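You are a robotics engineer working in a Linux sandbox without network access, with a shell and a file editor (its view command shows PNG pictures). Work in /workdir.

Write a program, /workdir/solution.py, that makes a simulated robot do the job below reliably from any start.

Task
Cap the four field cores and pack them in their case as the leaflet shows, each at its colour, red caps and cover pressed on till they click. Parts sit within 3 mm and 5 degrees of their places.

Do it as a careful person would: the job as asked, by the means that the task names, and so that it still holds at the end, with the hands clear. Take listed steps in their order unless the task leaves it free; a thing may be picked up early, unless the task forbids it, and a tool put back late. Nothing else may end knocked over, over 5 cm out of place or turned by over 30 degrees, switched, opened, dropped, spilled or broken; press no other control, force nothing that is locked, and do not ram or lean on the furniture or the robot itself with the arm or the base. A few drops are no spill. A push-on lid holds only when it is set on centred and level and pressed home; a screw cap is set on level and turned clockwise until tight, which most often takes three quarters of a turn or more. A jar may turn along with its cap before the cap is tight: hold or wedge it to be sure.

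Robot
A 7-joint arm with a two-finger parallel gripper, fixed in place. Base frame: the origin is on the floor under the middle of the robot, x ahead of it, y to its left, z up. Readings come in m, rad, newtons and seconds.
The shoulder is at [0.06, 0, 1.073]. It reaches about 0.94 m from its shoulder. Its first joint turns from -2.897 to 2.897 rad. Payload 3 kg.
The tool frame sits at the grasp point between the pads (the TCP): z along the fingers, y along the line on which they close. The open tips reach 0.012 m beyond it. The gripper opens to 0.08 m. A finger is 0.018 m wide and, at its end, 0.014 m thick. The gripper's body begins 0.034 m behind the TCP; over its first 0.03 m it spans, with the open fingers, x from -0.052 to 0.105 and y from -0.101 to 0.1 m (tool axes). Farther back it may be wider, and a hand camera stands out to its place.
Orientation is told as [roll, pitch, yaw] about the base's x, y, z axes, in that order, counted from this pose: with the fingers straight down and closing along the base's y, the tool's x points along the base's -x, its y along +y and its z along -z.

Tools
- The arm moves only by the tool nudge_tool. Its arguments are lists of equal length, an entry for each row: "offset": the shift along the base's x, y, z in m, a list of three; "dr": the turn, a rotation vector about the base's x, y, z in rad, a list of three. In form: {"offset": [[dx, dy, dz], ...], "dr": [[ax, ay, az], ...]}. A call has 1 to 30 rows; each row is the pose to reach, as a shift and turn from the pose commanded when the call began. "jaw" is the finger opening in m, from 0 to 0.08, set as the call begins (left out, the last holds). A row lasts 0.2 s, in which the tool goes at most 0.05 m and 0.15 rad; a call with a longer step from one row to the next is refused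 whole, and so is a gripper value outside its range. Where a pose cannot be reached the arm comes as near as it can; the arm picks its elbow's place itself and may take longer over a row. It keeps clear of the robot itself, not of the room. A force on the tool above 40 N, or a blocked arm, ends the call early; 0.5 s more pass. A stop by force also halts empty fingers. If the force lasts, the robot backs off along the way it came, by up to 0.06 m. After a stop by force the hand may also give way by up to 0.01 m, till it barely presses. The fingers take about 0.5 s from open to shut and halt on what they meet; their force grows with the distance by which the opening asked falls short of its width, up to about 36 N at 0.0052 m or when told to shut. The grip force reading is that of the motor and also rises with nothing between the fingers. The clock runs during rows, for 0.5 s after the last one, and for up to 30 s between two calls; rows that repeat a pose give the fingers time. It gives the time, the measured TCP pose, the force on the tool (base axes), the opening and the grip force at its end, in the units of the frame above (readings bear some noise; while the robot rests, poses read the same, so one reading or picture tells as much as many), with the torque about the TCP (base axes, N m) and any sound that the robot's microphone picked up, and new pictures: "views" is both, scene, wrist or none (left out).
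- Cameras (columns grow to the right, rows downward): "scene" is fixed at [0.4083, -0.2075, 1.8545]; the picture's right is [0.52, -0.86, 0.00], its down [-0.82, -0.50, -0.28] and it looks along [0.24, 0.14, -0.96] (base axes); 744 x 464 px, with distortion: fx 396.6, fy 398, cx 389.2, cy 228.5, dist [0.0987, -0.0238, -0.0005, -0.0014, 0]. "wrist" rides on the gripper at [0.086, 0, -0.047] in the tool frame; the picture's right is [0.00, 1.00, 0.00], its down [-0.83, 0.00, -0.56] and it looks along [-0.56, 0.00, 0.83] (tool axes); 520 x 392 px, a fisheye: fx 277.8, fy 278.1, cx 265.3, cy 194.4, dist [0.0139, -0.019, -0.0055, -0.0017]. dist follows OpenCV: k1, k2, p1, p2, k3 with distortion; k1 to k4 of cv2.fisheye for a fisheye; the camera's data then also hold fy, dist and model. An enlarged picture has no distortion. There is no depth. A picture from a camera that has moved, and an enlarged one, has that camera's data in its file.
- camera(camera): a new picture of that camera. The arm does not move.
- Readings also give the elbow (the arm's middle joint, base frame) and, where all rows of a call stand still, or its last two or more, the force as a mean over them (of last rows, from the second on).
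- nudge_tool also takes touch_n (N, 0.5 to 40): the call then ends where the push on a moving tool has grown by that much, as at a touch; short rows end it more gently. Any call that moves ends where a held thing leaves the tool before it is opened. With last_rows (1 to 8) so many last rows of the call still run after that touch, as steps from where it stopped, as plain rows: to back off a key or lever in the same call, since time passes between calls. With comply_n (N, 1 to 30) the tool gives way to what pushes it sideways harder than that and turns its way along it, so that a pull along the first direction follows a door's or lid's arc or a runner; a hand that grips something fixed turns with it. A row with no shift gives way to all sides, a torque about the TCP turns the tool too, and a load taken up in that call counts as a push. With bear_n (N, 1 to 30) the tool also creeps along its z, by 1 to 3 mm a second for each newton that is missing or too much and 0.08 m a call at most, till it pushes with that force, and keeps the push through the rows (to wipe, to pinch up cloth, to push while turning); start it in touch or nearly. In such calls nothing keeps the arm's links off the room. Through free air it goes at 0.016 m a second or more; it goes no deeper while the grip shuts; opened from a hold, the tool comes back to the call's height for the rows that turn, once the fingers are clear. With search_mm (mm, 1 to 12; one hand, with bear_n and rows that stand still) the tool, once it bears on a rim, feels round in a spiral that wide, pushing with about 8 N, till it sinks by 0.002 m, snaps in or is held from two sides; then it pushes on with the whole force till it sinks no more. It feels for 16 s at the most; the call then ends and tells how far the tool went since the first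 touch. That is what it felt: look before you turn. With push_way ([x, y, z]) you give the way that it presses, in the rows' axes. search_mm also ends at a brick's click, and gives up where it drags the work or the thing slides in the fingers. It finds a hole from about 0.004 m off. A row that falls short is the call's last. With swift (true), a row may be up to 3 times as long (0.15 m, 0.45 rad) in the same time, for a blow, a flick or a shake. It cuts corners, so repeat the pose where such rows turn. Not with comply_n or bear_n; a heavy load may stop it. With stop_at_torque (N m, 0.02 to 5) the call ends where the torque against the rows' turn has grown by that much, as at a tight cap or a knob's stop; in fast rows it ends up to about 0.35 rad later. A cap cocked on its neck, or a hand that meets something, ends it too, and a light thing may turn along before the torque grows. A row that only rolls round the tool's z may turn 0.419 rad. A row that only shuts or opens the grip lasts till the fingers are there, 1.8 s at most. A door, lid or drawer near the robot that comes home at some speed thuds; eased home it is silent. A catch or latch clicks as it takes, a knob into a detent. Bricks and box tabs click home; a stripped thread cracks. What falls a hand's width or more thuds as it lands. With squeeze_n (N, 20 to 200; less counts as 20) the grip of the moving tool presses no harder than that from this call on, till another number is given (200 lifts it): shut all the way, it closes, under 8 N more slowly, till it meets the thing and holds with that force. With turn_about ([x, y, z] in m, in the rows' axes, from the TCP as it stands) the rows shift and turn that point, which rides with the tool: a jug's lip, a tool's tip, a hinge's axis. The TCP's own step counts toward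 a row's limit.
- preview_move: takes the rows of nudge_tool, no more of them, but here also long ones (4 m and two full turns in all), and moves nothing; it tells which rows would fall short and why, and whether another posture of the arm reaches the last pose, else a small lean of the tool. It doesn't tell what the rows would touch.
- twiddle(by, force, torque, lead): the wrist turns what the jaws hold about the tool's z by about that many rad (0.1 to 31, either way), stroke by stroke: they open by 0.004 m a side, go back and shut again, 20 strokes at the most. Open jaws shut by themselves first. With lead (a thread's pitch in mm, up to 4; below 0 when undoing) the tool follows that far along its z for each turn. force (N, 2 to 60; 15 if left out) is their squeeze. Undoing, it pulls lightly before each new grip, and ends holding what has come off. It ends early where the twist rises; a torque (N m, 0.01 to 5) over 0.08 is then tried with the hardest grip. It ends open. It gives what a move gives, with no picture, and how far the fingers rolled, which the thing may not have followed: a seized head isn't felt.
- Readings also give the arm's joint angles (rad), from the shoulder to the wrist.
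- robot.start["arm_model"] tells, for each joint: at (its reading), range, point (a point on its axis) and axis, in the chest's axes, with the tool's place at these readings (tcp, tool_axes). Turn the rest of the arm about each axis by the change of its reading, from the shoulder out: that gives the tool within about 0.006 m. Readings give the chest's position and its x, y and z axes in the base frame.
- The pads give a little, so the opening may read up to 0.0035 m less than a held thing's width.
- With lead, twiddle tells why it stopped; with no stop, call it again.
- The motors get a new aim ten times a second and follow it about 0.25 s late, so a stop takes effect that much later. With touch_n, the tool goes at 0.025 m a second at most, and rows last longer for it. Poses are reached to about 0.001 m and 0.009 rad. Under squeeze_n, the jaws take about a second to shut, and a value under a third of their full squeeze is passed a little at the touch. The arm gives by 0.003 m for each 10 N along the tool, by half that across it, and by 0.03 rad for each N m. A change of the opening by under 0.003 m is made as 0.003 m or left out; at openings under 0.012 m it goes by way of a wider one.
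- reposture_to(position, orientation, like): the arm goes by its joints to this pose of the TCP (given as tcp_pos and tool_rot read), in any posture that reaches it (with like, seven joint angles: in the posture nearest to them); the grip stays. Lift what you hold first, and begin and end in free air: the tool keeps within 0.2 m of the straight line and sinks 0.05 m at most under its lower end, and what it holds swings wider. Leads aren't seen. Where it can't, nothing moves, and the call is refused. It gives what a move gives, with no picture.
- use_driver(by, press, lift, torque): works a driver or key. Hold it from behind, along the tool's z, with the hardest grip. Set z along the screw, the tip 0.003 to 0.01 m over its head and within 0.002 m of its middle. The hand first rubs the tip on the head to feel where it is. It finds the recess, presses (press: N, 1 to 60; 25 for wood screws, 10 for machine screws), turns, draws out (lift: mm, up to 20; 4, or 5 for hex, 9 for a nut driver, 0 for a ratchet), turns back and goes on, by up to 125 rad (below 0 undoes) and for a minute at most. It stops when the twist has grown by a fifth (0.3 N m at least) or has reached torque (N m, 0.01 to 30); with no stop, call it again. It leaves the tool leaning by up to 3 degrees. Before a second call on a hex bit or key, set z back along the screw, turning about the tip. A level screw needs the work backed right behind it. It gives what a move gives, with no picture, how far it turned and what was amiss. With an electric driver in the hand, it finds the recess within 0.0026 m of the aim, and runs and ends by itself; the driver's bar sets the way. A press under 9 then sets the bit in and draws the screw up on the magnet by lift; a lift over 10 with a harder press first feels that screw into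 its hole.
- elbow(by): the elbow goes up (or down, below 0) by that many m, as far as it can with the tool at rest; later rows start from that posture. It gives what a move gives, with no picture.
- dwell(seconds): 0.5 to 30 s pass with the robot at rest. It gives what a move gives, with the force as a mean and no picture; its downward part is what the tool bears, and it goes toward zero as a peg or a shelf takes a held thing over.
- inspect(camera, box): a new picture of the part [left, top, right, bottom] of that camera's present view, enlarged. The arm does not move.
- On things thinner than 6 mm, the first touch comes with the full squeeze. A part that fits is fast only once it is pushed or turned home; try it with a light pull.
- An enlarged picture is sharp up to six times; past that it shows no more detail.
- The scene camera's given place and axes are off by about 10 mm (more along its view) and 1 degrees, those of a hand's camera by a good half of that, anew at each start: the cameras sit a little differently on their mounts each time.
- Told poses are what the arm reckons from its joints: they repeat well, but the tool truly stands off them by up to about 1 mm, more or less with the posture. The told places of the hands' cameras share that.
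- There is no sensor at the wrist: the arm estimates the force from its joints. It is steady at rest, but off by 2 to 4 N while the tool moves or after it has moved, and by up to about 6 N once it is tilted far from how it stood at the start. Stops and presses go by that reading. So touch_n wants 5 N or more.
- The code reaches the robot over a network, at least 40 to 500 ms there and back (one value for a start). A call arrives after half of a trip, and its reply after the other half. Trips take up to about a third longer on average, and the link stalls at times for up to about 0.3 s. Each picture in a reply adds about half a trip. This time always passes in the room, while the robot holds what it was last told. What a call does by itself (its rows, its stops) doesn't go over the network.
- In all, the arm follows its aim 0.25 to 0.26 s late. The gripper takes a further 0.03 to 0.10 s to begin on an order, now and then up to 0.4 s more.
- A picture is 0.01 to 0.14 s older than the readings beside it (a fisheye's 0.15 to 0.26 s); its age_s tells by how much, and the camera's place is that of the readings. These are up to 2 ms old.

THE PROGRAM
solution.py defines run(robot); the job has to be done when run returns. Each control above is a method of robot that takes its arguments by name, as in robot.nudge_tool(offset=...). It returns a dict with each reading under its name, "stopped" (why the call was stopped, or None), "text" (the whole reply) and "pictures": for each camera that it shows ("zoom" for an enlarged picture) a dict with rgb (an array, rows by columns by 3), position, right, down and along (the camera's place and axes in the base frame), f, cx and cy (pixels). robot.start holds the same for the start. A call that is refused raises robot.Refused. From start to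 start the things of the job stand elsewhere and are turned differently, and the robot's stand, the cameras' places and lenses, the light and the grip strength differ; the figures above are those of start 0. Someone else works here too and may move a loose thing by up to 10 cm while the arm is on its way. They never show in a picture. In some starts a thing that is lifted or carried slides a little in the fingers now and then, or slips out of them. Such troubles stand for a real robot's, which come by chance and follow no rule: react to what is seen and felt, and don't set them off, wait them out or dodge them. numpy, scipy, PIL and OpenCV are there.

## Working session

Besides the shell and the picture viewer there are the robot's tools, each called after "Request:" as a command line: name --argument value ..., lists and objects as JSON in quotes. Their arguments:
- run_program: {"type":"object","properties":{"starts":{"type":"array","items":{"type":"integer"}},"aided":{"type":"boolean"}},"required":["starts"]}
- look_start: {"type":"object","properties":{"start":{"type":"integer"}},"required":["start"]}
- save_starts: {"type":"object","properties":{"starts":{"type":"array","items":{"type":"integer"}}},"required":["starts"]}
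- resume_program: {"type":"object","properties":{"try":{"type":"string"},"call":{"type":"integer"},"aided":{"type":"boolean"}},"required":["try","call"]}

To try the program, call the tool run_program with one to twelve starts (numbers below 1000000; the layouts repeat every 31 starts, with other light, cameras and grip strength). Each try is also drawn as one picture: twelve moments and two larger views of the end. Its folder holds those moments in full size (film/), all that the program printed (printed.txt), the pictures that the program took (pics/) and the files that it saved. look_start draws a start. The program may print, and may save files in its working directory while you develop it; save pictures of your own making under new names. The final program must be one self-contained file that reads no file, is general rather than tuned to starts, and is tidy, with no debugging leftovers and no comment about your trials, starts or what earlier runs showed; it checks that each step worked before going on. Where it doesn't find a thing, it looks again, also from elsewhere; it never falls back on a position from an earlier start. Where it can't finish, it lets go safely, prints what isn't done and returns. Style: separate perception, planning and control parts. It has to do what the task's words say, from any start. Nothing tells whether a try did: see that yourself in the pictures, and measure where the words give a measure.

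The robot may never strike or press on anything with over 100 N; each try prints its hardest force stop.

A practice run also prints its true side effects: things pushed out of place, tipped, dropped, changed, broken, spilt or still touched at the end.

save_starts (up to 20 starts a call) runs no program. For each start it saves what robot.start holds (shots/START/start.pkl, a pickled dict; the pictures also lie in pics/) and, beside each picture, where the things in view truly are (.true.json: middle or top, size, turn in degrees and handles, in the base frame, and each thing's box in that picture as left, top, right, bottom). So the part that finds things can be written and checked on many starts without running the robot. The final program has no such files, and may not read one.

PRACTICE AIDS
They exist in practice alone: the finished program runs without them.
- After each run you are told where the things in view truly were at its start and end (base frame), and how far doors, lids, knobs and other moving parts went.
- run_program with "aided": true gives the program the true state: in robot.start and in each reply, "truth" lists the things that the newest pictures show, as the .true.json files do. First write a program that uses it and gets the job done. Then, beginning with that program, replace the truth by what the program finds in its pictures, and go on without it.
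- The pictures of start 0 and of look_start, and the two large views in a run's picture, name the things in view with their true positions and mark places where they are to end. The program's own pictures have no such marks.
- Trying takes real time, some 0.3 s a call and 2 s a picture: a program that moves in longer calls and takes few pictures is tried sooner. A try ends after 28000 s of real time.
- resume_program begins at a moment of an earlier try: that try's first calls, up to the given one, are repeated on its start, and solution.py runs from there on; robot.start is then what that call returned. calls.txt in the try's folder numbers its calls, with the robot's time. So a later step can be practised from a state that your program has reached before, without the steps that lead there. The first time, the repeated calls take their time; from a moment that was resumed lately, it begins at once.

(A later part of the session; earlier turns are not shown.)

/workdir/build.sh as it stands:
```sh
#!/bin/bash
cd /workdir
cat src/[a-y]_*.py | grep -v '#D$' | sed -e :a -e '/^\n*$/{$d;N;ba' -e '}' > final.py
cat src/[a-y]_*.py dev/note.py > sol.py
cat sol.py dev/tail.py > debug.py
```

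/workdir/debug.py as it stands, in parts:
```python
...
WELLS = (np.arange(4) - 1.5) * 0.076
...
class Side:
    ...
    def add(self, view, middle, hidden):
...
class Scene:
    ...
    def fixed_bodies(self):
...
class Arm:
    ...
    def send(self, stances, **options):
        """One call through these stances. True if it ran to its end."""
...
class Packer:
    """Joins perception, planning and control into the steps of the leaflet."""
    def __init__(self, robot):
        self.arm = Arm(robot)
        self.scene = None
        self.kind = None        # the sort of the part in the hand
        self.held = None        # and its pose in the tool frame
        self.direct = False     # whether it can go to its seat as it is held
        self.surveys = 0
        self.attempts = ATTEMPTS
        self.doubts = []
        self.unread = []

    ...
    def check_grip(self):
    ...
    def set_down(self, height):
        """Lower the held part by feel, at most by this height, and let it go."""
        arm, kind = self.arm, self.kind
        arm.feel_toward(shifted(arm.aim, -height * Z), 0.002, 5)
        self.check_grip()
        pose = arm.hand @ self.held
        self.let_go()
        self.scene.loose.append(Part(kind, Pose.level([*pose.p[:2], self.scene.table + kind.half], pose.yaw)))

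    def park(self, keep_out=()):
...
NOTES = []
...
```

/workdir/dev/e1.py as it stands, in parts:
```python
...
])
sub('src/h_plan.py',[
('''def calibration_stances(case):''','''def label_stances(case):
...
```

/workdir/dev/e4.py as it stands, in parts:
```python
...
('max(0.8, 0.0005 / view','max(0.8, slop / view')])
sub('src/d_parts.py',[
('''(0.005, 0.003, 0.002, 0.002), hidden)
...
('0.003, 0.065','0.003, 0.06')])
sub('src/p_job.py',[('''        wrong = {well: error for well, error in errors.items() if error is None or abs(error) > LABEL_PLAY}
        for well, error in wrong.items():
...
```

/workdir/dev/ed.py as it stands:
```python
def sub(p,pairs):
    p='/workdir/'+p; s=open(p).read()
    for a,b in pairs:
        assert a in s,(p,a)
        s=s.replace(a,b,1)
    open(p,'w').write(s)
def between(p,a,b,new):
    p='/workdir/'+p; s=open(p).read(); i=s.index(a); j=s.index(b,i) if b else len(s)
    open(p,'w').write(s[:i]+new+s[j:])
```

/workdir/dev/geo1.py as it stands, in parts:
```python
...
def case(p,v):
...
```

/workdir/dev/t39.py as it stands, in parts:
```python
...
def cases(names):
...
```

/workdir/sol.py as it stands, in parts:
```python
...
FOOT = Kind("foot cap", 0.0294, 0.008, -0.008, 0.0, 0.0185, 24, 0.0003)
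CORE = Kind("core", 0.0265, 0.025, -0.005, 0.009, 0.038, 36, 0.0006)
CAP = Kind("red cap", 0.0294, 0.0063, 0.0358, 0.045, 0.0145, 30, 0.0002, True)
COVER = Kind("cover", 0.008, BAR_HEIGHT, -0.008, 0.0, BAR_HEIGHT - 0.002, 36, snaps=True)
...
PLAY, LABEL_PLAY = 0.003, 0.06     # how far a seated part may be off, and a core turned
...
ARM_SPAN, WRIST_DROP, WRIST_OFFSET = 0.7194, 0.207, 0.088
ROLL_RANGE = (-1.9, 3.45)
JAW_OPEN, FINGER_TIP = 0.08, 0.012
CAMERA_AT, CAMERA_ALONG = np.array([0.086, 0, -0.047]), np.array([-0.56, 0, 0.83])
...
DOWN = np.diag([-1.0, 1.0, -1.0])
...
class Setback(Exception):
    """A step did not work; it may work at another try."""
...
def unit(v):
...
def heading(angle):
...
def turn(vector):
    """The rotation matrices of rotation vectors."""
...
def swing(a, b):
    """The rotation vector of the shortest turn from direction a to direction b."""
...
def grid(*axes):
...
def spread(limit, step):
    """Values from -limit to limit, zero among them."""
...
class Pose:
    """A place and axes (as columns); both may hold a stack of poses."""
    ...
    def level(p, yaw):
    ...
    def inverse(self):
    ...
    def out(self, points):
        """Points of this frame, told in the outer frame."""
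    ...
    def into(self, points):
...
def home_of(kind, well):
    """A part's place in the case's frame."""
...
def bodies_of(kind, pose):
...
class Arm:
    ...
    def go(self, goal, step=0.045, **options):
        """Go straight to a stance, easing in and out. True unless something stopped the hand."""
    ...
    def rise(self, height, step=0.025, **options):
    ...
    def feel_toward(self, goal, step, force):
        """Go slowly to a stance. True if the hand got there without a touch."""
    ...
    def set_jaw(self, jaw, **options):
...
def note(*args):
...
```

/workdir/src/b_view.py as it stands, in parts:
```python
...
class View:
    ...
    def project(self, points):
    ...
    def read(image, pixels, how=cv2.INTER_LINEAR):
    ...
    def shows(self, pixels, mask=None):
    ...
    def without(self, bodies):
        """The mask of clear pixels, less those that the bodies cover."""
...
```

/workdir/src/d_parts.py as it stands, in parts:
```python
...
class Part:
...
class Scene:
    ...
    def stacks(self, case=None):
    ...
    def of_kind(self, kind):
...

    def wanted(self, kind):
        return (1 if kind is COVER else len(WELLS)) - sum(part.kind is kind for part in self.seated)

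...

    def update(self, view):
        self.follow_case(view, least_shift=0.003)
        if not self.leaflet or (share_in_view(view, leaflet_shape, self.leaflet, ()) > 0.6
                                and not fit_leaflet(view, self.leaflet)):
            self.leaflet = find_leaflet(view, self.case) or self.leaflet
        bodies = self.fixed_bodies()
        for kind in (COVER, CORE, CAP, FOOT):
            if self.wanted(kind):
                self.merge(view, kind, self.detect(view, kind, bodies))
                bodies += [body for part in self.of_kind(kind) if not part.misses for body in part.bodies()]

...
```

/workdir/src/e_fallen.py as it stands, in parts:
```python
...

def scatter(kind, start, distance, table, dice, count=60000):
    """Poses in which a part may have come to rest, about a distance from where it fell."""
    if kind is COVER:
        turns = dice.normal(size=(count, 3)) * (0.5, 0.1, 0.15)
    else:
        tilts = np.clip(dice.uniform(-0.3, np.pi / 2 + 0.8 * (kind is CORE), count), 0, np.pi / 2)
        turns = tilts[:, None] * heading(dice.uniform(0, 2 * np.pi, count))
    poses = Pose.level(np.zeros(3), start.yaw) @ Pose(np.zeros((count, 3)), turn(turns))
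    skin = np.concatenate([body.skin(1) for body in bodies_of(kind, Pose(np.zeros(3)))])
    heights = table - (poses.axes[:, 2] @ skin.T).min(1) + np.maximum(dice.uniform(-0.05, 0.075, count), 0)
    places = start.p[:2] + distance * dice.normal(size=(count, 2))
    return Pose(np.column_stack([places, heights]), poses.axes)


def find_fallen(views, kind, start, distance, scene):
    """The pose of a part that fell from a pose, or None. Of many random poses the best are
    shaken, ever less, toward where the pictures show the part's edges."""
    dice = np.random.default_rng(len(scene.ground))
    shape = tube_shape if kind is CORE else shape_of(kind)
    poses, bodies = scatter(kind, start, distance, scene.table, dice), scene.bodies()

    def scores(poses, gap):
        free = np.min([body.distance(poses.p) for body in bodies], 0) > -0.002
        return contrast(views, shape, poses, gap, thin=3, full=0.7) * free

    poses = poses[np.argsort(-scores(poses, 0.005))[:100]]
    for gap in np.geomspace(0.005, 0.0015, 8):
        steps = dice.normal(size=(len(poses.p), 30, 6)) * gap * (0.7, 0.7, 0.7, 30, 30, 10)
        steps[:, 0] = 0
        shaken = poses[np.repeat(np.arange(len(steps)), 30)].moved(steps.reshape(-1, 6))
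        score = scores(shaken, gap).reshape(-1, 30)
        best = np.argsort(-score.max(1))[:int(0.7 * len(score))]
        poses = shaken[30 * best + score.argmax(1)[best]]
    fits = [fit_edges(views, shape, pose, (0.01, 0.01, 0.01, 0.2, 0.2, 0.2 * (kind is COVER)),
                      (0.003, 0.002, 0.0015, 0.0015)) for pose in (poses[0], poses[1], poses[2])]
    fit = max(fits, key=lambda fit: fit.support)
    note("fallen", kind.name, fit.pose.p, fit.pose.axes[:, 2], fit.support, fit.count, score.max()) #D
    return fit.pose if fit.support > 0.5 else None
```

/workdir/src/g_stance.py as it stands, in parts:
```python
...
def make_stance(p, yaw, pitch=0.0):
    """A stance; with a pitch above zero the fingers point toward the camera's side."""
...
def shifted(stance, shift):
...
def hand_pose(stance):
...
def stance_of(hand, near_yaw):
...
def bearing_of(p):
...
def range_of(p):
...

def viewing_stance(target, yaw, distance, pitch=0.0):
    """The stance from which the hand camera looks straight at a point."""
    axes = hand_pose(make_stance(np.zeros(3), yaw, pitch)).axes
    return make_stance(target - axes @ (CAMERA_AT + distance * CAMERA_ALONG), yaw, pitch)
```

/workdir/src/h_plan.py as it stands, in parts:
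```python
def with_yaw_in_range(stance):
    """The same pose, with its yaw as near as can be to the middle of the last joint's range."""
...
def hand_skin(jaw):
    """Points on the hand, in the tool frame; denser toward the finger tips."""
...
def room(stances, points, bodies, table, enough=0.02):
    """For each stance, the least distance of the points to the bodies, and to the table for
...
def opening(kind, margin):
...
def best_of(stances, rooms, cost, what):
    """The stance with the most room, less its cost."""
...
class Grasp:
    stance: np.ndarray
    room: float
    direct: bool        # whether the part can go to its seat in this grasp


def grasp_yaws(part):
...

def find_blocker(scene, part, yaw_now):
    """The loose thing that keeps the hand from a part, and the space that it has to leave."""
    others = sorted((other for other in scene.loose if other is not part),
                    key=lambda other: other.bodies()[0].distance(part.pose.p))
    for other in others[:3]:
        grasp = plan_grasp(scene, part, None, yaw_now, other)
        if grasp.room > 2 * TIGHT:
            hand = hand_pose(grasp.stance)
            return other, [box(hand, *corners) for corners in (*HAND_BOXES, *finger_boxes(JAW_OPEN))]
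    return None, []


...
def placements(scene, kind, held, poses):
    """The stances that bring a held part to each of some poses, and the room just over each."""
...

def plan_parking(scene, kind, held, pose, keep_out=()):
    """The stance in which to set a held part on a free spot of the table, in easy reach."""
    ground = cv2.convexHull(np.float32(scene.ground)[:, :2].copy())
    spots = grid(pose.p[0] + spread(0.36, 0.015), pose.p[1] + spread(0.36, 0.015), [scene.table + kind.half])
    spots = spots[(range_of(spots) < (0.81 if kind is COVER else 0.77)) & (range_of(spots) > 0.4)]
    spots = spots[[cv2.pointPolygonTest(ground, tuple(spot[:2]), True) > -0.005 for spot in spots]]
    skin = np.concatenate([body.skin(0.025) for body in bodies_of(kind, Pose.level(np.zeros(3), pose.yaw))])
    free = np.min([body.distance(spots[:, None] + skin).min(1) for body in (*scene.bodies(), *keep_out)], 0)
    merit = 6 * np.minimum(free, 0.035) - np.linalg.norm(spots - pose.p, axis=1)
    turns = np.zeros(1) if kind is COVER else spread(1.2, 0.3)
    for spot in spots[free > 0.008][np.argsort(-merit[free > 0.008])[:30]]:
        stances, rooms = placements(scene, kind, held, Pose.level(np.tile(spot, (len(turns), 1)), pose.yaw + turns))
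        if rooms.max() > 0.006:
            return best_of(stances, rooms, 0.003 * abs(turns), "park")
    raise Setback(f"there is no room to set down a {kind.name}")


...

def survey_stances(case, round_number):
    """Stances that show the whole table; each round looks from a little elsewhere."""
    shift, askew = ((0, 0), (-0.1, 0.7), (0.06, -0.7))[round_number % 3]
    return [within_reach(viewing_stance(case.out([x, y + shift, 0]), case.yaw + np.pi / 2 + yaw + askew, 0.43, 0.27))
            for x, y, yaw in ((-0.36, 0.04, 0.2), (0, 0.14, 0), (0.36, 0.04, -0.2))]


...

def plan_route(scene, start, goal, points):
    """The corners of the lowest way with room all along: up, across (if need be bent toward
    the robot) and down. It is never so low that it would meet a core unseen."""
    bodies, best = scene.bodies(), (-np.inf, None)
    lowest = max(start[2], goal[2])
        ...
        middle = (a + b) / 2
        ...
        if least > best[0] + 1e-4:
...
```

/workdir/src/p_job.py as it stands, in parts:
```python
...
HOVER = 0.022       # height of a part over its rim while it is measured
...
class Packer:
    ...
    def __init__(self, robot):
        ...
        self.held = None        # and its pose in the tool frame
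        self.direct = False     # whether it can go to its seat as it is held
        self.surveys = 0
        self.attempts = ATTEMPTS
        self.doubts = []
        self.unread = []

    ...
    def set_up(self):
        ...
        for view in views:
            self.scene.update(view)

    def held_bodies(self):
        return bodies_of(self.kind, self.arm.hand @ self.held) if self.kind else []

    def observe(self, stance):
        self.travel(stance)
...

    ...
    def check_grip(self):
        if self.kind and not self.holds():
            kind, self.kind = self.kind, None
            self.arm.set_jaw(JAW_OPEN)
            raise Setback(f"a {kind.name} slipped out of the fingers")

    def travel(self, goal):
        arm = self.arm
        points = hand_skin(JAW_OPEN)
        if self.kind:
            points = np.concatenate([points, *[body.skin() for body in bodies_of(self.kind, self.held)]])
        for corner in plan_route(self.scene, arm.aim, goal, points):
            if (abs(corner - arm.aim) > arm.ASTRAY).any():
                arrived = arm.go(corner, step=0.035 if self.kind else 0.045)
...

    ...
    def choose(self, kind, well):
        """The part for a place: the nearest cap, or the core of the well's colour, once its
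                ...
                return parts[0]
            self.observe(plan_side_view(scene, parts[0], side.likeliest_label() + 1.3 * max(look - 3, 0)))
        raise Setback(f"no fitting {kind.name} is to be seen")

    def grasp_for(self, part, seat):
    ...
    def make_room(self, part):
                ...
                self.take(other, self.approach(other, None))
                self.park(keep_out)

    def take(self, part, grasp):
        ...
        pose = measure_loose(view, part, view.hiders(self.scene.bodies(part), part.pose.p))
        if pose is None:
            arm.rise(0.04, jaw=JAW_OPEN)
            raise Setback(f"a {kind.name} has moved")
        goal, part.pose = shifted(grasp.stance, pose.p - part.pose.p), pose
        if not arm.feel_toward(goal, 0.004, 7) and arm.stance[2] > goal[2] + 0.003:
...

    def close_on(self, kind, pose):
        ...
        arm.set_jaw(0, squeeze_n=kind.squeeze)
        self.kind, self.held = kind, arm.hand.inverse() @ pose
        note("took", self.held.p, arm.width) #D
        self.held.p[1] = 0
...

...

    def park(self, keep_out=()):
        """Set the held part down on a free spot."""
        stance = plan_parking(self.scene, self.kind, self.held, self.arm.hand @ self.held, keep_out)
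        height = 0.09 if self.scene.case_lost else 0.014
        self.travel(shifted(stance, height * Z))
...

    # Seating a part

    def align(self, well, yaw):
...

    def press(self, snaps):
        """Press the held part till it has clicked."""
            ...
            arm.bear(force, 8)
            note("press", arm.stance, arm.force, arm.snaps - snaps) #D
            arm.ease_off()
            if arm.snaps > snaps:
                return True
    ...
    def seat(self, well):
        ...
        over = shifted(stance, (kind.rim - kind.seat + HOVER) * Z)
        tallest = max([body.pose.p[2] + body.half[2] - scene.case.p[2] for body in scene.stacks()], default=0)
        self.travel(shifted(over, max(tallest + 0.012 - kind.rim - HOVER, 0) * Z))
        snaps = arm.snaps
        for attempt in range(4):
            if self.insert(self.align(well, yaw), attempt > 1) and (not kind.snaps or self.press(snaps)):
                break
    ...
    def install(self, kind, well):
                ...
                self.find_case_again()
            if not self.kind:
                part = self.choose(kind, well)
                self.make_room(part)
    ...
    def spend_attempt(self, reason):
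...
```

```bash
cd /workdir/dev; python3 - <<'E'
from ed import *
sub('src/e_fallen.py',[('''def scatter(kind, start, distance, table, dice, count=60000):
    """Poses in which a part may have come to rest, about a distance from where it fell."""
''','''def scatter(kind, start, distance, table, dice):
    """Poses in which a part may have come to rest, about a distance from where it fell."""
    count = int(1.2e6 * distance)
'''),('''    return fit.pose if fit.support > 0.5 else None

''','''    return fit.pose if fit.support > (0.42 if kind is CORE else 0.6) and score.max() > 0.4 else None


def turned_over(pose):
    return pose @ Pose(np.zeros(3), turn(np.pi * X))


def upright_votes(views, kind, pose):
    """Whether a round part's top is the top of this pose: a vote above or below zero from each
    picture that shows an end at a slant. Soil and a cap's hollow look rough, other ends smooth."""
    least, rough_end = {FOOT: (0.009, 1), CORE: (0.013, 1), CAP: (0.007, -1)}[kind]
    x, y = np.meshgrid(*[spread(0.03, 0.001)] * 2)
    votes = []
    for view, (end, frame) in itertools.product(views, ((1, pose), (-1, turned_over(pose)))):
        pixels = view.project(frame.out(np.dstack([x, y, np.full(x.shape, kind.half)])))
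        inside = np.uint8((np.hypot(x, y) < kind.radius - 0.003) & view.shows(pixels))
        inside = cv2.erode(inside, np.ones((7, 7), np.uint8)) > 0
        if 0.45 < unit(frame.into(view.camera.p))[2] < 0.96 and inside.sum() > 600:
            light = cv2.GaussianBlur(np.log(view.read(view.smooth, pixels)[..., 0] + 40), (0, 0), 1.3)
            roughness = np.percentile(abs(cv2.Laplacian(light, cv2.CV_32F))[inside], 92)
            votes.append(end * rough_end * np.log(roughness / least))
    note("votes", votes) #D
    return votes

''')])
sub('src/d_parts.py',[('''    def update(self, view):
''','''    def update(self, view, but=None):
        """Take in what a picture shows, but for one sort of part."""
'''),('''            if self.wanted(kind):
''','''            if self.wanted(kind) and kind is not but:
'''),('''    def wanted(self, kind):''','''    def over_table(self, places):
        """How far places lie within the part of the table on which things have been seen."""
        hull = cv2.convexHull(np.float32(self.ground)[:, :2].copy())
        return np.array([cv2.pointPolygonTest(hull, tuple(place[:2]), True) for place in places])

    def wanted(self, kind):''')])

sub('src/g_stance.py',[('''def viewing_stance(''','''def wrist_height(stance):
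    """The height of the arm's wrist, which lies beside the hand's axis."""
    hand = hand_pose(stance)
    along = hand.axes[..., 2]
    flange = hand.p - WRIST_DROP * along
    inward = -heading(bearing_of(flange))
    beside = unit(inward - along * (inward * along).sum(-1, keepdims=True))
    return (flange + WRIST_OFFSET * beside)[..., 2]


def viewing_stance(''')])

sub('src/h_plan.py',[('''    direct: bool        # whether the part can go to its seat in this grasp
''','''    direct: bool        # whether the part can go to its seat in this grasp
    rest: Pose = None   # how it can be set down in this grasp, if not upright
'''),
('''def find_blocker(''','''def side_rest(kind, held):
    """How a held round part lies on its side with the hand over it, if need be a little askew."""
    up = unit(-held.axes[2] * (X + Y) + 1e-6 * X) + 0.08 * np.sign(-held.axes[2, 2]) * Z
    return Pose(kind.radius * Z, turn(swing(unit(up), Z)))


def room_at_rest(kind, held, rest):
    """The room between the table and the hand while that sets a part down."""
    points = hand_skin(opening(kind, 0.004))
    return ((rest @ held.inverse()).out(points)[:, 2] + 0.005 * (points[:, 2] > -0.03)).min()


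def plan_pickup(scene, part):
    """The best grasp of a fallen part. The hand leans about the closing line so far that it can
    stand the part up; one that lies upside down goes onto its side first."""
    kind = part.kind
    holds = grid([0], [0], [0]) if kind is COVER else grid(spread(np.pi, np.pi / 36)[1:], spread(0.005, 0.005),
                                                          (0, 0.002, 0.004))
    yaws = np.array([0, np.pi]) if kind is COVER else spread(np.pi, np.pi / 18)[1:]
    options = []
    for pitch, ahead, back in holds:
        axes = turn(pitch * Y) @ DOWN
        hand = Pose((kind.grip - kind.half) * np.cos(pitch) * Z + axes @ (ahead, 0, -back), axes)
        spare, rest = room_at_rest(kind, hand.inverse(), Pose(kind.half * Z)), None
        if spare < 0.006 and part.pose.tilt > 1.75:
            rest = side_rest(kind, hand.inverse())
            spare = room_at_rest(kind, hand.inverse(), rest)
        hands = part.pose @ Pose.level(np.zeros(3), yaws) @ hand
        fitting = (hands.axes[:, 2, 2] < -0.45) & (abs(hands.axes[:, 2, 1]) < (0.8 if kind is COVER else 0.25))
        cost = 0.6 * (abs(ahead) + back) + 0.003 * abs(np.sin(pitch)) + 0.02 * bool(rest) - min(spare, 0.012)
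        options += [(stance_of(hands[i], 0.0), rest, cost) for i in np.flatnonzero(fitting & (spare >= 0.006))]
    if not options:
        raise Setback(f"a {kind.name} lies so that it cannot be taken")
    stances, rests, costs = zip(*options)
    stances, bodies, points = with_yaw_in_range(np.array(stances)), scene.bodies(), hand_skin(opening(kind, 0.008))
    rooms = np.min([room(way, points, bodies, scene.table, 0.012) for way in (stances, backed_off(stances))], 0)
    tips = hand_pose(stances).out(points[points[:, 2] > 0])[..., 2].min(1) - scene.table
    rooms = np.minimum(rooms, 3 * tips)
    best = np.argmax(2 * np.minimum(rooms, 0.006) - costs - leaning_cost(scene, stances) + (rooms > 0))
    note("pickup", kind.name, stances[best], rooms[best], costs[best], bool(rests[best])) #D
    if rooms[best] < -0.001:
        raise Setback(f"there is no room to pick up a {kind.name}")
    return Grasp(stances[best], rooms[best], kind is COVER, rests[best])


def backed_off(stance):
    return shifted(stance, -0.045 * hand_pose(stance).axes[..., 2])


def leaning_cost(scene, stances):
    """A leaning hand must keep the wrist off the table and the last joint off its ends."""
    lean = np.hypot(stances[:, 3], stances[:, 4])
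    off_middle = abs(stances[:, 5] - bearing_of(stances) - np.mean(ROLL_RANGE))
    return (0.004 * lean + 0.5 * np.maximum(scene.table + 0.15 - wrist_height(stances), 0)
            + 0.05 * np.maximum(off_middle + 0.6 * lean + 0.15 - np.ptp(ROLL_RANGE) / 2, 0))


def find_blocker(''')])
between('src/h_plan.py','def plan_parking(','def survey_stances','''def plan_parking(scene, kind, held, stance, rest=None, keep_out=()):
    """The stance in which to set a held part on a free spot of the table, in easy reach."""
    pose, rest = hand_pose(stance) @ held, rest or Pose(kind.half * Z)
    spots = grid(pose.p[0] + spread(0.36, 0.015), pose.p[1] + spread(0.36, 0.015), [scene.table])
    spots = spots[(range_of(spots) < (0.81 if kind is COVER else 0.77)) & (range_of(spots) > 0.4)]
    spots = spots[scene.over_table(spots) > -0.005]
    skin = np.concatenate([body.skin(0.025) for body in bodies_of(kind, Pose.level(kind.half * Z, pose.yaw))])
    free = np.min([body.distance(spots[:, None] + skin).min(1) for body in (*scene.bodies(), *keep_out)], 0)
    merit = 6 * np.minimum(free, 0.035) - np.linalg.norm(spots - pose.p, axis=1)
    yaws = pose.yaw + (np.zeros(1) if kind is COVER else spread(np.pi, np.pi / 12)[1:])
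    for spot in spots[free > 0.008][np.argsort(-merit[free > 0.008])[:200]]:
        stances, rooms = placements(scene, kind, held, Pose.level(np.tile(spot, (len(yaws), 1)), yaws) @ rest)
        cost = leaning_cost(scene, stances)
        fitting = (rooms > 0.006) & (cost < 0.012)
        if fitting.any():
            return best_of(stances, np.where(fitting, rooms, -1), cost + 0.003 * abs(stances[:, 5] - stance[5]), "park")
    raise Setback(f"there is no room to set down a {kind.name}")


def plan_side_view(scene, point, bearing, height=0.16):
    """A stance from which the camera looks at a point from about this bearing and height."""
    around, askew, height = grid(spread(0.9, 0.15), spread(0.6, 0.2), height + np.array([0, 0.04, 0.1])).T
    yaw = bearing + around + askew + np.pi
    camera = point + height[:, None] * (0.82 * heading(bearing + around) + Z)
    stances = with_yaw_in_range(make_stance(camera - CAMERA_AT @ np.swapaxes(turn(yaw[:, None] * Z) @ DOWN, 1, 2), yaw))
    cost = 0.01 * around ** 2 + 0.005 * askew ** 2 + 0.05 * height
    return best_of(stances, room(stances, hand_skin(JAW_OPEN), scene.bodies(), scene.table), cost, "look")


''')
between('src/h_plan.py','def plan_route(',None,'''def plan_detour(scene, kind, start, goal):
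    """Up to two stances by which a carried part keeps over the bare table as long as it can."""
    step, low = 0.02, np.minimum(start, goal)[:2] - 0.2
    xs, ys = (np.arange(a, b, step) for a, b in zip(low, np.maximum(start, goal) + 0.2))
    places = grid(xs, ys, [scene.table + 0.01])
    bare = np.min([body.distance(places) for body in scene.bodies()], 0) > kind.radius + 0.005
    bare &= (scene.over_table(places) > -0.04) & (range_of(places) > 0.33)
    ways = np.array([start[:2], goal[:2], *places[bare & (range_of(places) < 0.75), :2]])
    exposed = np.zeros((len(ways), len(ways)))
    for t in np.linspace(0, 1, 30):
        column, row = np.moveaxis(np.round(((1 - t) * ways[:, None] + t * ways - low) / step).astype(int), -1, 0)
        exposed += ~bare[column * len(ys) + row] / 30
    length = np.linalg.norm(ways[:, None] - ways, axis=2)
    cost = length * (1 + 8 * exposed) + 0.04 * (length > 0)
    total = cost[0][:, None] + cost + cost[1]
    chosen = [0, *[i for i in dict.fromkeys(np.unravel_index(total.argmin(), total.shape)) if i > 1], 1]
    shares = np.cumsum(length[chosen[:-1], chosen[1:]])
    vias = []
    for i, share in zip(chosen[1:-1], shares / (shares[-1] + 1e-9)):
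        via = np.array([*ways[i], scene.table, *(start + share * (goal - start))[3:]])
        via[5] += bearing_of(via) - (1 - share) * bearing_of(start) - share * bearing_of(goal)
        vias.append(via)
    return vias


def plan_leg(scene, start, goal, points):
    """The corners of the lowest level way with room all along, if need be bent toward the robot.
    It is never so low that it would meet a core unseen."""
    bodies, best = scene.bodies(), (-np.inf, None)
    lowest = max(start[2], goal[2])
    for height, bend in grid(lowest + np.arange(0, max(1.1 - lowest, 0.01), 0.01), (0, 0.1)):
        a, b = (shifted(end, (height - end[2]) * Z) for end in (start, goal))
        middle = (a + b) / 2
        corners = [a, shifted(middle, -bend * heading(bearing_of(middle))), b] if bend else [a, b]
        way = np.concatenate([np.linspace(p, q, 2 + int(np.linalg.norm((q - p) * (1, 1, 1, 0.1, 0.1, 0.1)) / 0.02))
                              for p, q in zip(corners, corners[1:])])
        least = min(room(way, points, bodies, scene.table).min(),
                    hand_pose(a).out(points)[:, 2].min() - scene.table - 0.04)
        if least > best[0] + 1e-4:
            best = (least, corners)
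        if least > 0.018:
            break
    note("route", best[0], best[1][0][2], len(best[1])) #D
    return best[1]


def plan_route(scene, start, goal, kind, held):
    """The corners of a way up, across and down, for the hand and the part that it may hold."""
    points, ends = hand_skin(JAW_OPEN), [start, goal]
    if kind:
        points = np.concatenate([points, *[body.skin() for body in bodies_of(kind, held)]])
    if kind and kind is not COVER:
        ends[1:1] = plan_detour(scene, kind, start, goal)
    return [corner for a, b in zip(ends, ends[1:]) for corner in plan_leg(scene, a, b, points)] + [goal]


''')

sub('src/p_job.py',[('''        self.direct = False     # whether it can go to its seat as it is held
''','''        self.direct = False     # whether it can go to its seat as it is held
        self.snaps = 0          # clicks that had been heard when it was taken
        self.fallen = None      # a part that is astray, as it was last known
'''),
('''    def observe(self, stance):''','''    def observe(self, stance, but=None):'''),
('''        self.scene.update(view)
        return view

    def find_case_again''','''        self.scene.update(view, but)
        return view

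    def find_case_again'''),
('''            kind, self.kind = self.kind, None
            self.arm.set_jaw(JAW_OPEN)
            raise Setback(f"a {kind.name} slipped out of the fingers")
''','''            self.fallen, self.kind = Part(self.kind, self.arm.hand @ self.held), None
            self.arm.set_jaw(JAW_OPEN)
            raise Setback(f"a {self.fallen.kind.name} slipped out of the fingers")
'''),
('''        points = hand_skin(JAW_OPEN)
        if self.kind:
            points = np.concatenate([points, *[body.skin() for body in bodies_of(self.kind, self.held)]])
        for corner in plan_route(self.scene, arm.aim, goal, points):
''','''        for corner in plan_route(self.scene, arm.aim, goal, self.kind, self.held):
'''),
('plan_side_view(scene, parts[0], side','plan_side_view(scene, parts[0].pose.p, side'),
('''        raise Setback(f"no fitting {kind.name} is to be seen")
''','''        self.fallen = Part(kind, scene.case)
        raise Setback(f"no fitting {kind.name} is to be seen")
'''),
('''                self.park(keep_out)''','''                self.park(keep_out=keep_out)'''),
('''        if pose is None:
            arm.rise(0.04, jaw=JAW_OPEN)
''','''        if pose is None:
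            self.scene.loose.remove(part)
            arm.rise(0.04, jaw=JAW_OPEN)
'''),
('''        self.kind, self.held = kind, arm.hand.inverse() @ pose
''','''        self.kind, self.held, self.snaps = kind, arm.hand.inverse() @ pose, arm.snaps
'''),
('''    def park(self, keep_out=()):
        """Set the held part down on a free spot."""
        stance = plan_parking(self.scene, self.kind, self.held, self.arm.hand @ self.held, keep_out)
''','''    def park(self, rest=None, keep_out=()):
        """Set the held part down on a free spot."""
        stance = plan_parking(self.scene, self.kind, self.held, self.arm.stance, rest, keep_out)
'''),
('''    # Seating a part
''','''    # Recovering a fallen part

    def look_round(self, kind, point, bearings, height):
        """Pictures of a spot from several sides, with the known parts of one sort masked."""
        scene, views = self.scene, []
        for bearing in bearings:
            with contextlib.suppress(Setback):
                views.append(self.observe(plan_side_view(scene, point, bearing, height), but=kind))
        known = [part.pose for part in scene.of_kind(kind) if not part.misses]
        known += [scene.case @ part.pose for part in scene.seated if part.kind is kind]
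        for view in views:
            view.clear = view.without([body for pose in known for body in bodies_of(kind, pose)])
        return views

    def locate(self, kind, pose):
        """The pose of a part that fell from a pose, or None. The search widens; what it finds
        far off is looked at again from near by."""
        scene = self.scene
        for distance in (0.05, 0.12, 0.05, 0.25, 0.05):
            point = np.array([*pose.p[:2], scene.table + kind.half])
            self.surveys += 1
            views = self.look_round(kind, point, self.surveys + np.array([0, 2.1, 4.2]), 0.13 + distance)
            found = find_fallen(views, kind, pose, distance, scene) if len(views) > 1 else None
            if found and distance == 0.05 and np.linalg.norm((found.p - point)[:2]) < 0.1:
                return found if kind is COVER else self.which_way_up(kind, found, views)
            pose = found or pose
        return None

    def which_way_up(self, kind, pose, views):
        lean = np.arctan2(pose.axes[1, 2], pose.axes[0, 2])
        for askew in (0, np.pi, 0.6, -0.6):
            if abs(sum(upright_votes(views, kind, pose))) < 1:
                views += self.look_round(kind, pose.p, [lean + askew], 0.15)
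        return turned_over(pose) if sum(upright_votes(views, kind, pose)) < 0 else pose

    def recover(self, well):
        """Find the fallen part. Unless it stands on the table or fell home, pick it up."""
        arm, scene, kind = self.arm, self.scene, self.fallen.kind
        pose = self.locate(kind, self.fallen.pose)
        self.fallen = None
        if pose is None:
            return
        part, off = Part(kind, pose), scene.case.into(pose.p) - home_of(kind, well)
        if pose.tilt < 0.09 and pose.p[2] < scene.table + kind.half + 0.003:
            scene.loose.append(Part(kind, Pose.level([*pose.p[:2], scene.table + kind.half], pose.yaw)))
        elif pose.tilt < 0.09 and np.linalg.norm(off) < PLAY and (kind is FOOT or arm.snaps > self.snaps):
            scene.seated.append(Part(kind, Pose.level(home_of(kind, well), 0.0), well=well))
        else:
            self.fallen = part
            self.pick_up(part, plan_pickup(scene, part))

    def pick_up(self, part, grasp):
        """Take a fallen part. A round one is set on the table, to be looked at again."""
        arm, kind = self.arm, part.kind
        self.scene.loose.append(part)
        try:
            self.travel(backed_off(grasp.stance))
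        finally:
            self.scene.loose.remove(part)
        arm.set_jaw(opening(kind, 0.008))
        if not arm.feel_toward(grasp.stance, 0.004, 7) and np.linalg.norm((arm.stance - grasp.stance)[:3]) > 0.004:
            arm.go(backed_off(grasp.stance), step=0.02)
            raise Setback(f"the fingers met something beside a {kind.name}")
        self.close_on(kind, part.pose)
        self.direct, self.fallen = grasp.direct, None
        if not grasp.direct:
            self.park(grasp.rest)
            self.fallen = self.scene.loose.pop()

    # Seating a part
'''),
('''    def press(self, snaps):''','''    def press(self):'''),
('''arm.snaps - snaps) #D''','''arm.snaps - self.snaps) #D'''),
('''            if arm.snaps > snaps:''','''            if arm.snaps > self.snaps:'''),
('''        tallest = max([body.pose.p[2] + body.half[2] - scene.case.p[2] for body in scene.stacks()], default=0)
        self.travel(shifted(over, max(tallest + 0.012 - kind.rim - HOVER, 0) * Z))
        snaps = arm.snaps
''','''        self.travel(shifted(over, (kind is COVER) * 0.038 * Z))
'''),
('self.press(snaps))','self.press())'),
('''            if not self.kind:
                part = self.choose(kind, well)''','''            if self.fallen:
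                self.spend_attempt(f"a {self.fallen.kind.name} is astray")
                self.recover(well)
                continue
            if not self.kind:
                part = self.choose(kind, well)''')])
E
cd ..; ./build.sh; python3 -c "import sol"
```

```text
(no output)
```

```bash
cd /workdir/dev; python3 - <<'E'
from ed import *
sub('src/h_plan.py',[('''        spare, rest = room_at_rest(kind, hand.inverse(), Pose(kind.half * Z)), None
        if spare < 0.006 and part.pose.tilt > 1.75:
            rest = side_rest(kind, hand.inverse())
            spare = room_at_rest(kind, hand.inverse(), rest)
''','''        rest = Pose(kind.half * Z)
        if room_at_rest(kind, hand.inverse(), rest) < 0.006 and part.pose.tilt > 1.75:
            rest = side_rest(kind, hand.inverse())
        spare = room_at_rest(kind, hand.inverse(), rest)
'''),('0.02 * bool(rest)','0.015 * rest.tilt'),('bool(rests[best])','rests[best].tilt'),
('''    rest: Pose = None   # how it can be set down in this grasp, if not upright
''','''    rest: Pose = None   # for a fallen part, how it can be set down in this grasp
'''),('''    return Grasp(stances[best], rooms[best], kind is COVER, rests[best])''','''    return Grasp(stances[best], rooms[best], kind is COVER, rests[best])''')])
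sub('src/p_job.py',[('''        self.snaps = 0          # clicks''','''        self.rest = None        # how it is to be set down, if it had fallen
        self.snaps = 0          # clicks'''),
('self.park(keep_out=keep_out)','self.park(keep_out)'),('def park(self, rest=None, keep_out=()):','def park(self, keep_out=()):'),
('self.arm.stance, rest, keep_out)','self.arm.stance, self.rest, keep_out)'),
('''        self.kind, self.held, self.snaps = kind, arm.hand.inverse() @ pose, arm.snaps
''','''        self.kind, self.held, self.rest = kind, arm.hand.inverse() @ pose, None
        self.snaps = arm.snaps
'''),
('''        self.kind = None
        self.arm.rise(0.035)
        self.arm.rise(0.03, jaw=JAW_OPEN)
''','''        self.kind = None
        self.arm.rise(0.035)
        self.arm.rise(0.03, jaw=JAW_OPEN)
        self.snaps = self.arm.snaps
'''),
('''        self.scene.loose.append(Part(kind, Pose.level([*pose.p[:2], self.scene.table + kind.half], pose.yaw)))
''','''        if self.rest:
            self.fallen = Part(kind, pose)
        else:
            self.scene.stand(kind, pose)
'''),
('''            scene.loose.append(Part(kind, Pose.level([*pose.p[:2], scene.table + kind.half], pose.yaw)))
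''','''            scene.stand(kind, pose)
'''),
('''        """Take a fallen part. A round one is set on the table, to be looked at again."""
''','''        """Take a fallen part, coming in along the fingers."""
'''),
('''        self.direct, self.fallen = grasp.direct, None
        if not grasp.direct:
            self.park(grasp.rest)
            self.fallen = self.scene.loose.pop()
''','''        self.direct, self.rest, self.fallen = grasp.direct, grasp.rest, None
'''),
('''        self.travel(shifted(over, (kind is COVER) * 0.038 * Z))
''','''        self.travel(shifted(over, (kind is COVER) * (CAP.rim + 0.015 - HOVER) * Z))
''')])
sub('src/d_parts.py',[('''    def wanted(self, kind):''','''    def stand(self, kind, pose):
        """Take note of a part that stands on the table."""
        self.loose.append(Part(kind, Pose.level([*pose.p[:2], self.table + kind.half], pose.yaw)))

    def wanted(self, kind):''')])
E
cat > tail_drop.py <<'E'

CHANCE = {FOOT: 0.3, CORE: 0.3, CAP: 0.3, COVER: 0.0}
NM = {FOOT: 'foot cap', CORE: 'field core', CAP: 'top cap', COVER: 'case cover'}
_travel, _seat, _recover = Packer.travel, Packer.seat, Packer.recover
S = dict(rng=None, on=False, done=set())
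def seat_(self, well):
    if S['rng'] is None: S['rng'] = np.random.default_rng(int(self.arm.robot.start['pictures']['wrist']['rgb'].sum()))
    S['on'] = (self.kind, well) not in S['done'] and S['rng'].random() < CHANCE[self.kind]
    S['done'].add((self.kind, well))
    return _seat(self, well)
def travel_(self, goal):
    if not S['on']: return _travel(self, goal)
    S['on'] = False; arm = self.arm
    C = [arm.aim] + plan_route(self.scene, arm.aim, goal, self.kind, self.held)
    W = [(i, p + t * (q - p), unit((q - p)[:3])) for i, (p, q) in enumerate(zip(C, C[1:])) for t in np.linspace(0, 1, 2 + int(np.linalg.norm((q - p)[:3]) / 0.005))]
    near = [w for w in W if self.scene.fixed_bodies()[0].distance(np.array([*w[1][:2], self.scene.table + 0.01])) < (0.05 if self.kind is COVER else 0.025)]
    i, at, d = near[S['rng'].integers(len(near))]
    for c in C[1:i + 1]: arm.go(c, step=0.035)
    arm.go(at, step=0.035)
    note('DROP', self.kind.name, at[:3]); S['at'] = np.round(self.scene.case.into(at[:3]) * 1000).astype(int)
    arm.send([shifted(arm.aim, d * (1, 1, 0) * 0.012)] * 3, jaw=0.08)
    self.check_grip()
def recover_(self, well):
    kind = self.fallen.kind; p = self.fallen.pose.p; n = len(self.arm.robot.log)
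    try: _recover(self, well)
    finally:
        T = [t for t in self.arm.robot.log[min(n, len(self.arm.robot.log) - 1)]['truth'] or [] if t['name'] == NM[kind] and not any(np.linalg.norm(self.scene.case.out(q.pose.p) - t['centre']) < 0.005 and q.well != well for q in self.scene.seated)]
        t = min(T, key=lambda t: np.linalg.norm(np.array(t['centre']) - p)) if T else None
        print('  ', kind.name, S.pop('at', ''), '->', t and (np.round(self.scene.case.into(np.array(t['centre'])) * 1000).astype(int).tolist(), t['tilt']), 'held' if self.kind else '')
Packer.travel, Packer.seat, Packer.recover = travel_, seat_, recover_
E
cd ..; ./build.sh; cat debug.py dev/tail_drop.py > solution.py; cd dev; cat > t44.py <<'E'
from t39 import *
for name,j,kind,p,V,me,sc in cases([f'018_start{s}' for s in (52,59)]):
    f=find_fallen(V,kind,Pose(p),0.03,sc)
    if f is None: continue
    sc.ground+=[q.pose.p for q in sc.loose]+[sc.case.out([x,-0.11,0]) for x in (-.3,.3)]
    vs=upright_votes(V,kind,f); f=turned_over(f) if sum(vs)<0 else f
    t0=time.time(); print(kind.name,me['tilt'],np.round(vs,1),round(np.degrees(f.tilt)))
    try:
        g=plan_pickup(sc,Part(kind,f)); print(sol.NOTES[-1],'%.1fs'%(time.time()-t0)); held=hand_pose(g.stance).inverse()@f
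        s=plan_parking(sc,kind,held,g.stance,g.rest); print(sol.NOTES[-1],'%.1fs'%(time.time()-t0))
        R=plan_route(sc,g.stance,s,kind,held); print(len(R),'%.1fs'%(time.time()-t0))
    except Setback as e: print(e)
held=Pose(0.01*Z,DOWN)
for a,w in (((-0.3,0.1),3),((-0.3,0.1),0),((0.35,0.15),1),((0.3,-0.1),2)):
    t0=time.time()
    R=plan_route(sc,make_stance(sc.case.out([*a,-0.005]),1.0),make_stance(sc.case.out([WELLS[w],0,0.08]),2.3),CAP,held)
    print(np.round([sc.case.into(r[:3]) for r in R],3).tolist(),'%.1fs'%(time.time()-t0))
E
python3 t44.py
```

```text
foot cap 0 [1.6 1.8 2. ] 0
pickup foot cap [ 0.3987  0.3717  0.7818 -0.0043 -0.0007  1.7251] 0.0058 -0.0115 0. 9.8s
best park [0.2487 0.3567 0.7585 0.     0.     1.4633] 0.02 10.2s
5 10.5s
foot cap 0 [1.3 1.8 1.8] 2
pickup foot cap [ 0.4525  0.3286  0.7843 -0.0268  0.008  -0.9187] 0.0072 -0.0108 0. 9.1s
best park [ 0.4224  0.1783  0.7605  0.      0.     -0.1334] 0.02 9.3s
5 9.5s
foot cap 52 [0.2 0.3] 52
pickup foot cap [ 0.3744  0.4909  0.7907  0.5251 -0.3869  3.889 ] 0.012 -0.009 0. 1.2s
best park [ 0.3348  0.5582  0.7601 -0.0639 -0.2539 -0.2467] 0.02 1.3s
5 1.6s
foot cap 27 [1.] 27
pickup foot cap [ 0.3188  0.484   0.769  -0.3389 -0.3395 -0.3614] 0.0061 -0.0115 0. 3.4s
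best park [ 0.2623  0.4956  0.7585  0.      0.     -0.0398] 0.0178 3.5s
5 3.7s
red cap 36 [1.3 1.1] 36
there is no room to pick up a red cap
red cap 152 [-0.6 -0.2] 151
there is no room to pick up a red cap
[[-0.3, 0.1, 0.055], [-0.199, -0.115, 0.055], [-0.199, -0.115, 0.056], [0.098, -0.1, 0.056], [0.098, -0.1, 0.09], [0.114, 0.0, 0.09], [0.114, 0.0, 0.08]] 0.8s
[[-0.3, 0.1, 0.055], [-0.214, 0.014, 0.055], [-0.214, 0.014, 0.08], [-0.114, -0.0, 0.08], [-0.114, -0.0, 0.08]] 0.2s
[[0.35, 0.15, 0.055], [0.18, -0.105, 0.055], [0.18, -0.105, 0.056], [-0.018, -0.105, 0.056], [-0.018, -0.105, 0.08], [-0.038, -0.0, 0.08], [-0.038, -0.0, 0.08]] 0.7s
[[0.3, -0.1, 0.055], [0.148, -0.11, 0.055], [0.148, -0.11, 0.056], [0.063, -0.11, 0.056], [0.063, -0.11, 0.09], [0.038, 0.0, 0.09], [0.038, 0.0, 0.08]] 0.4s
```

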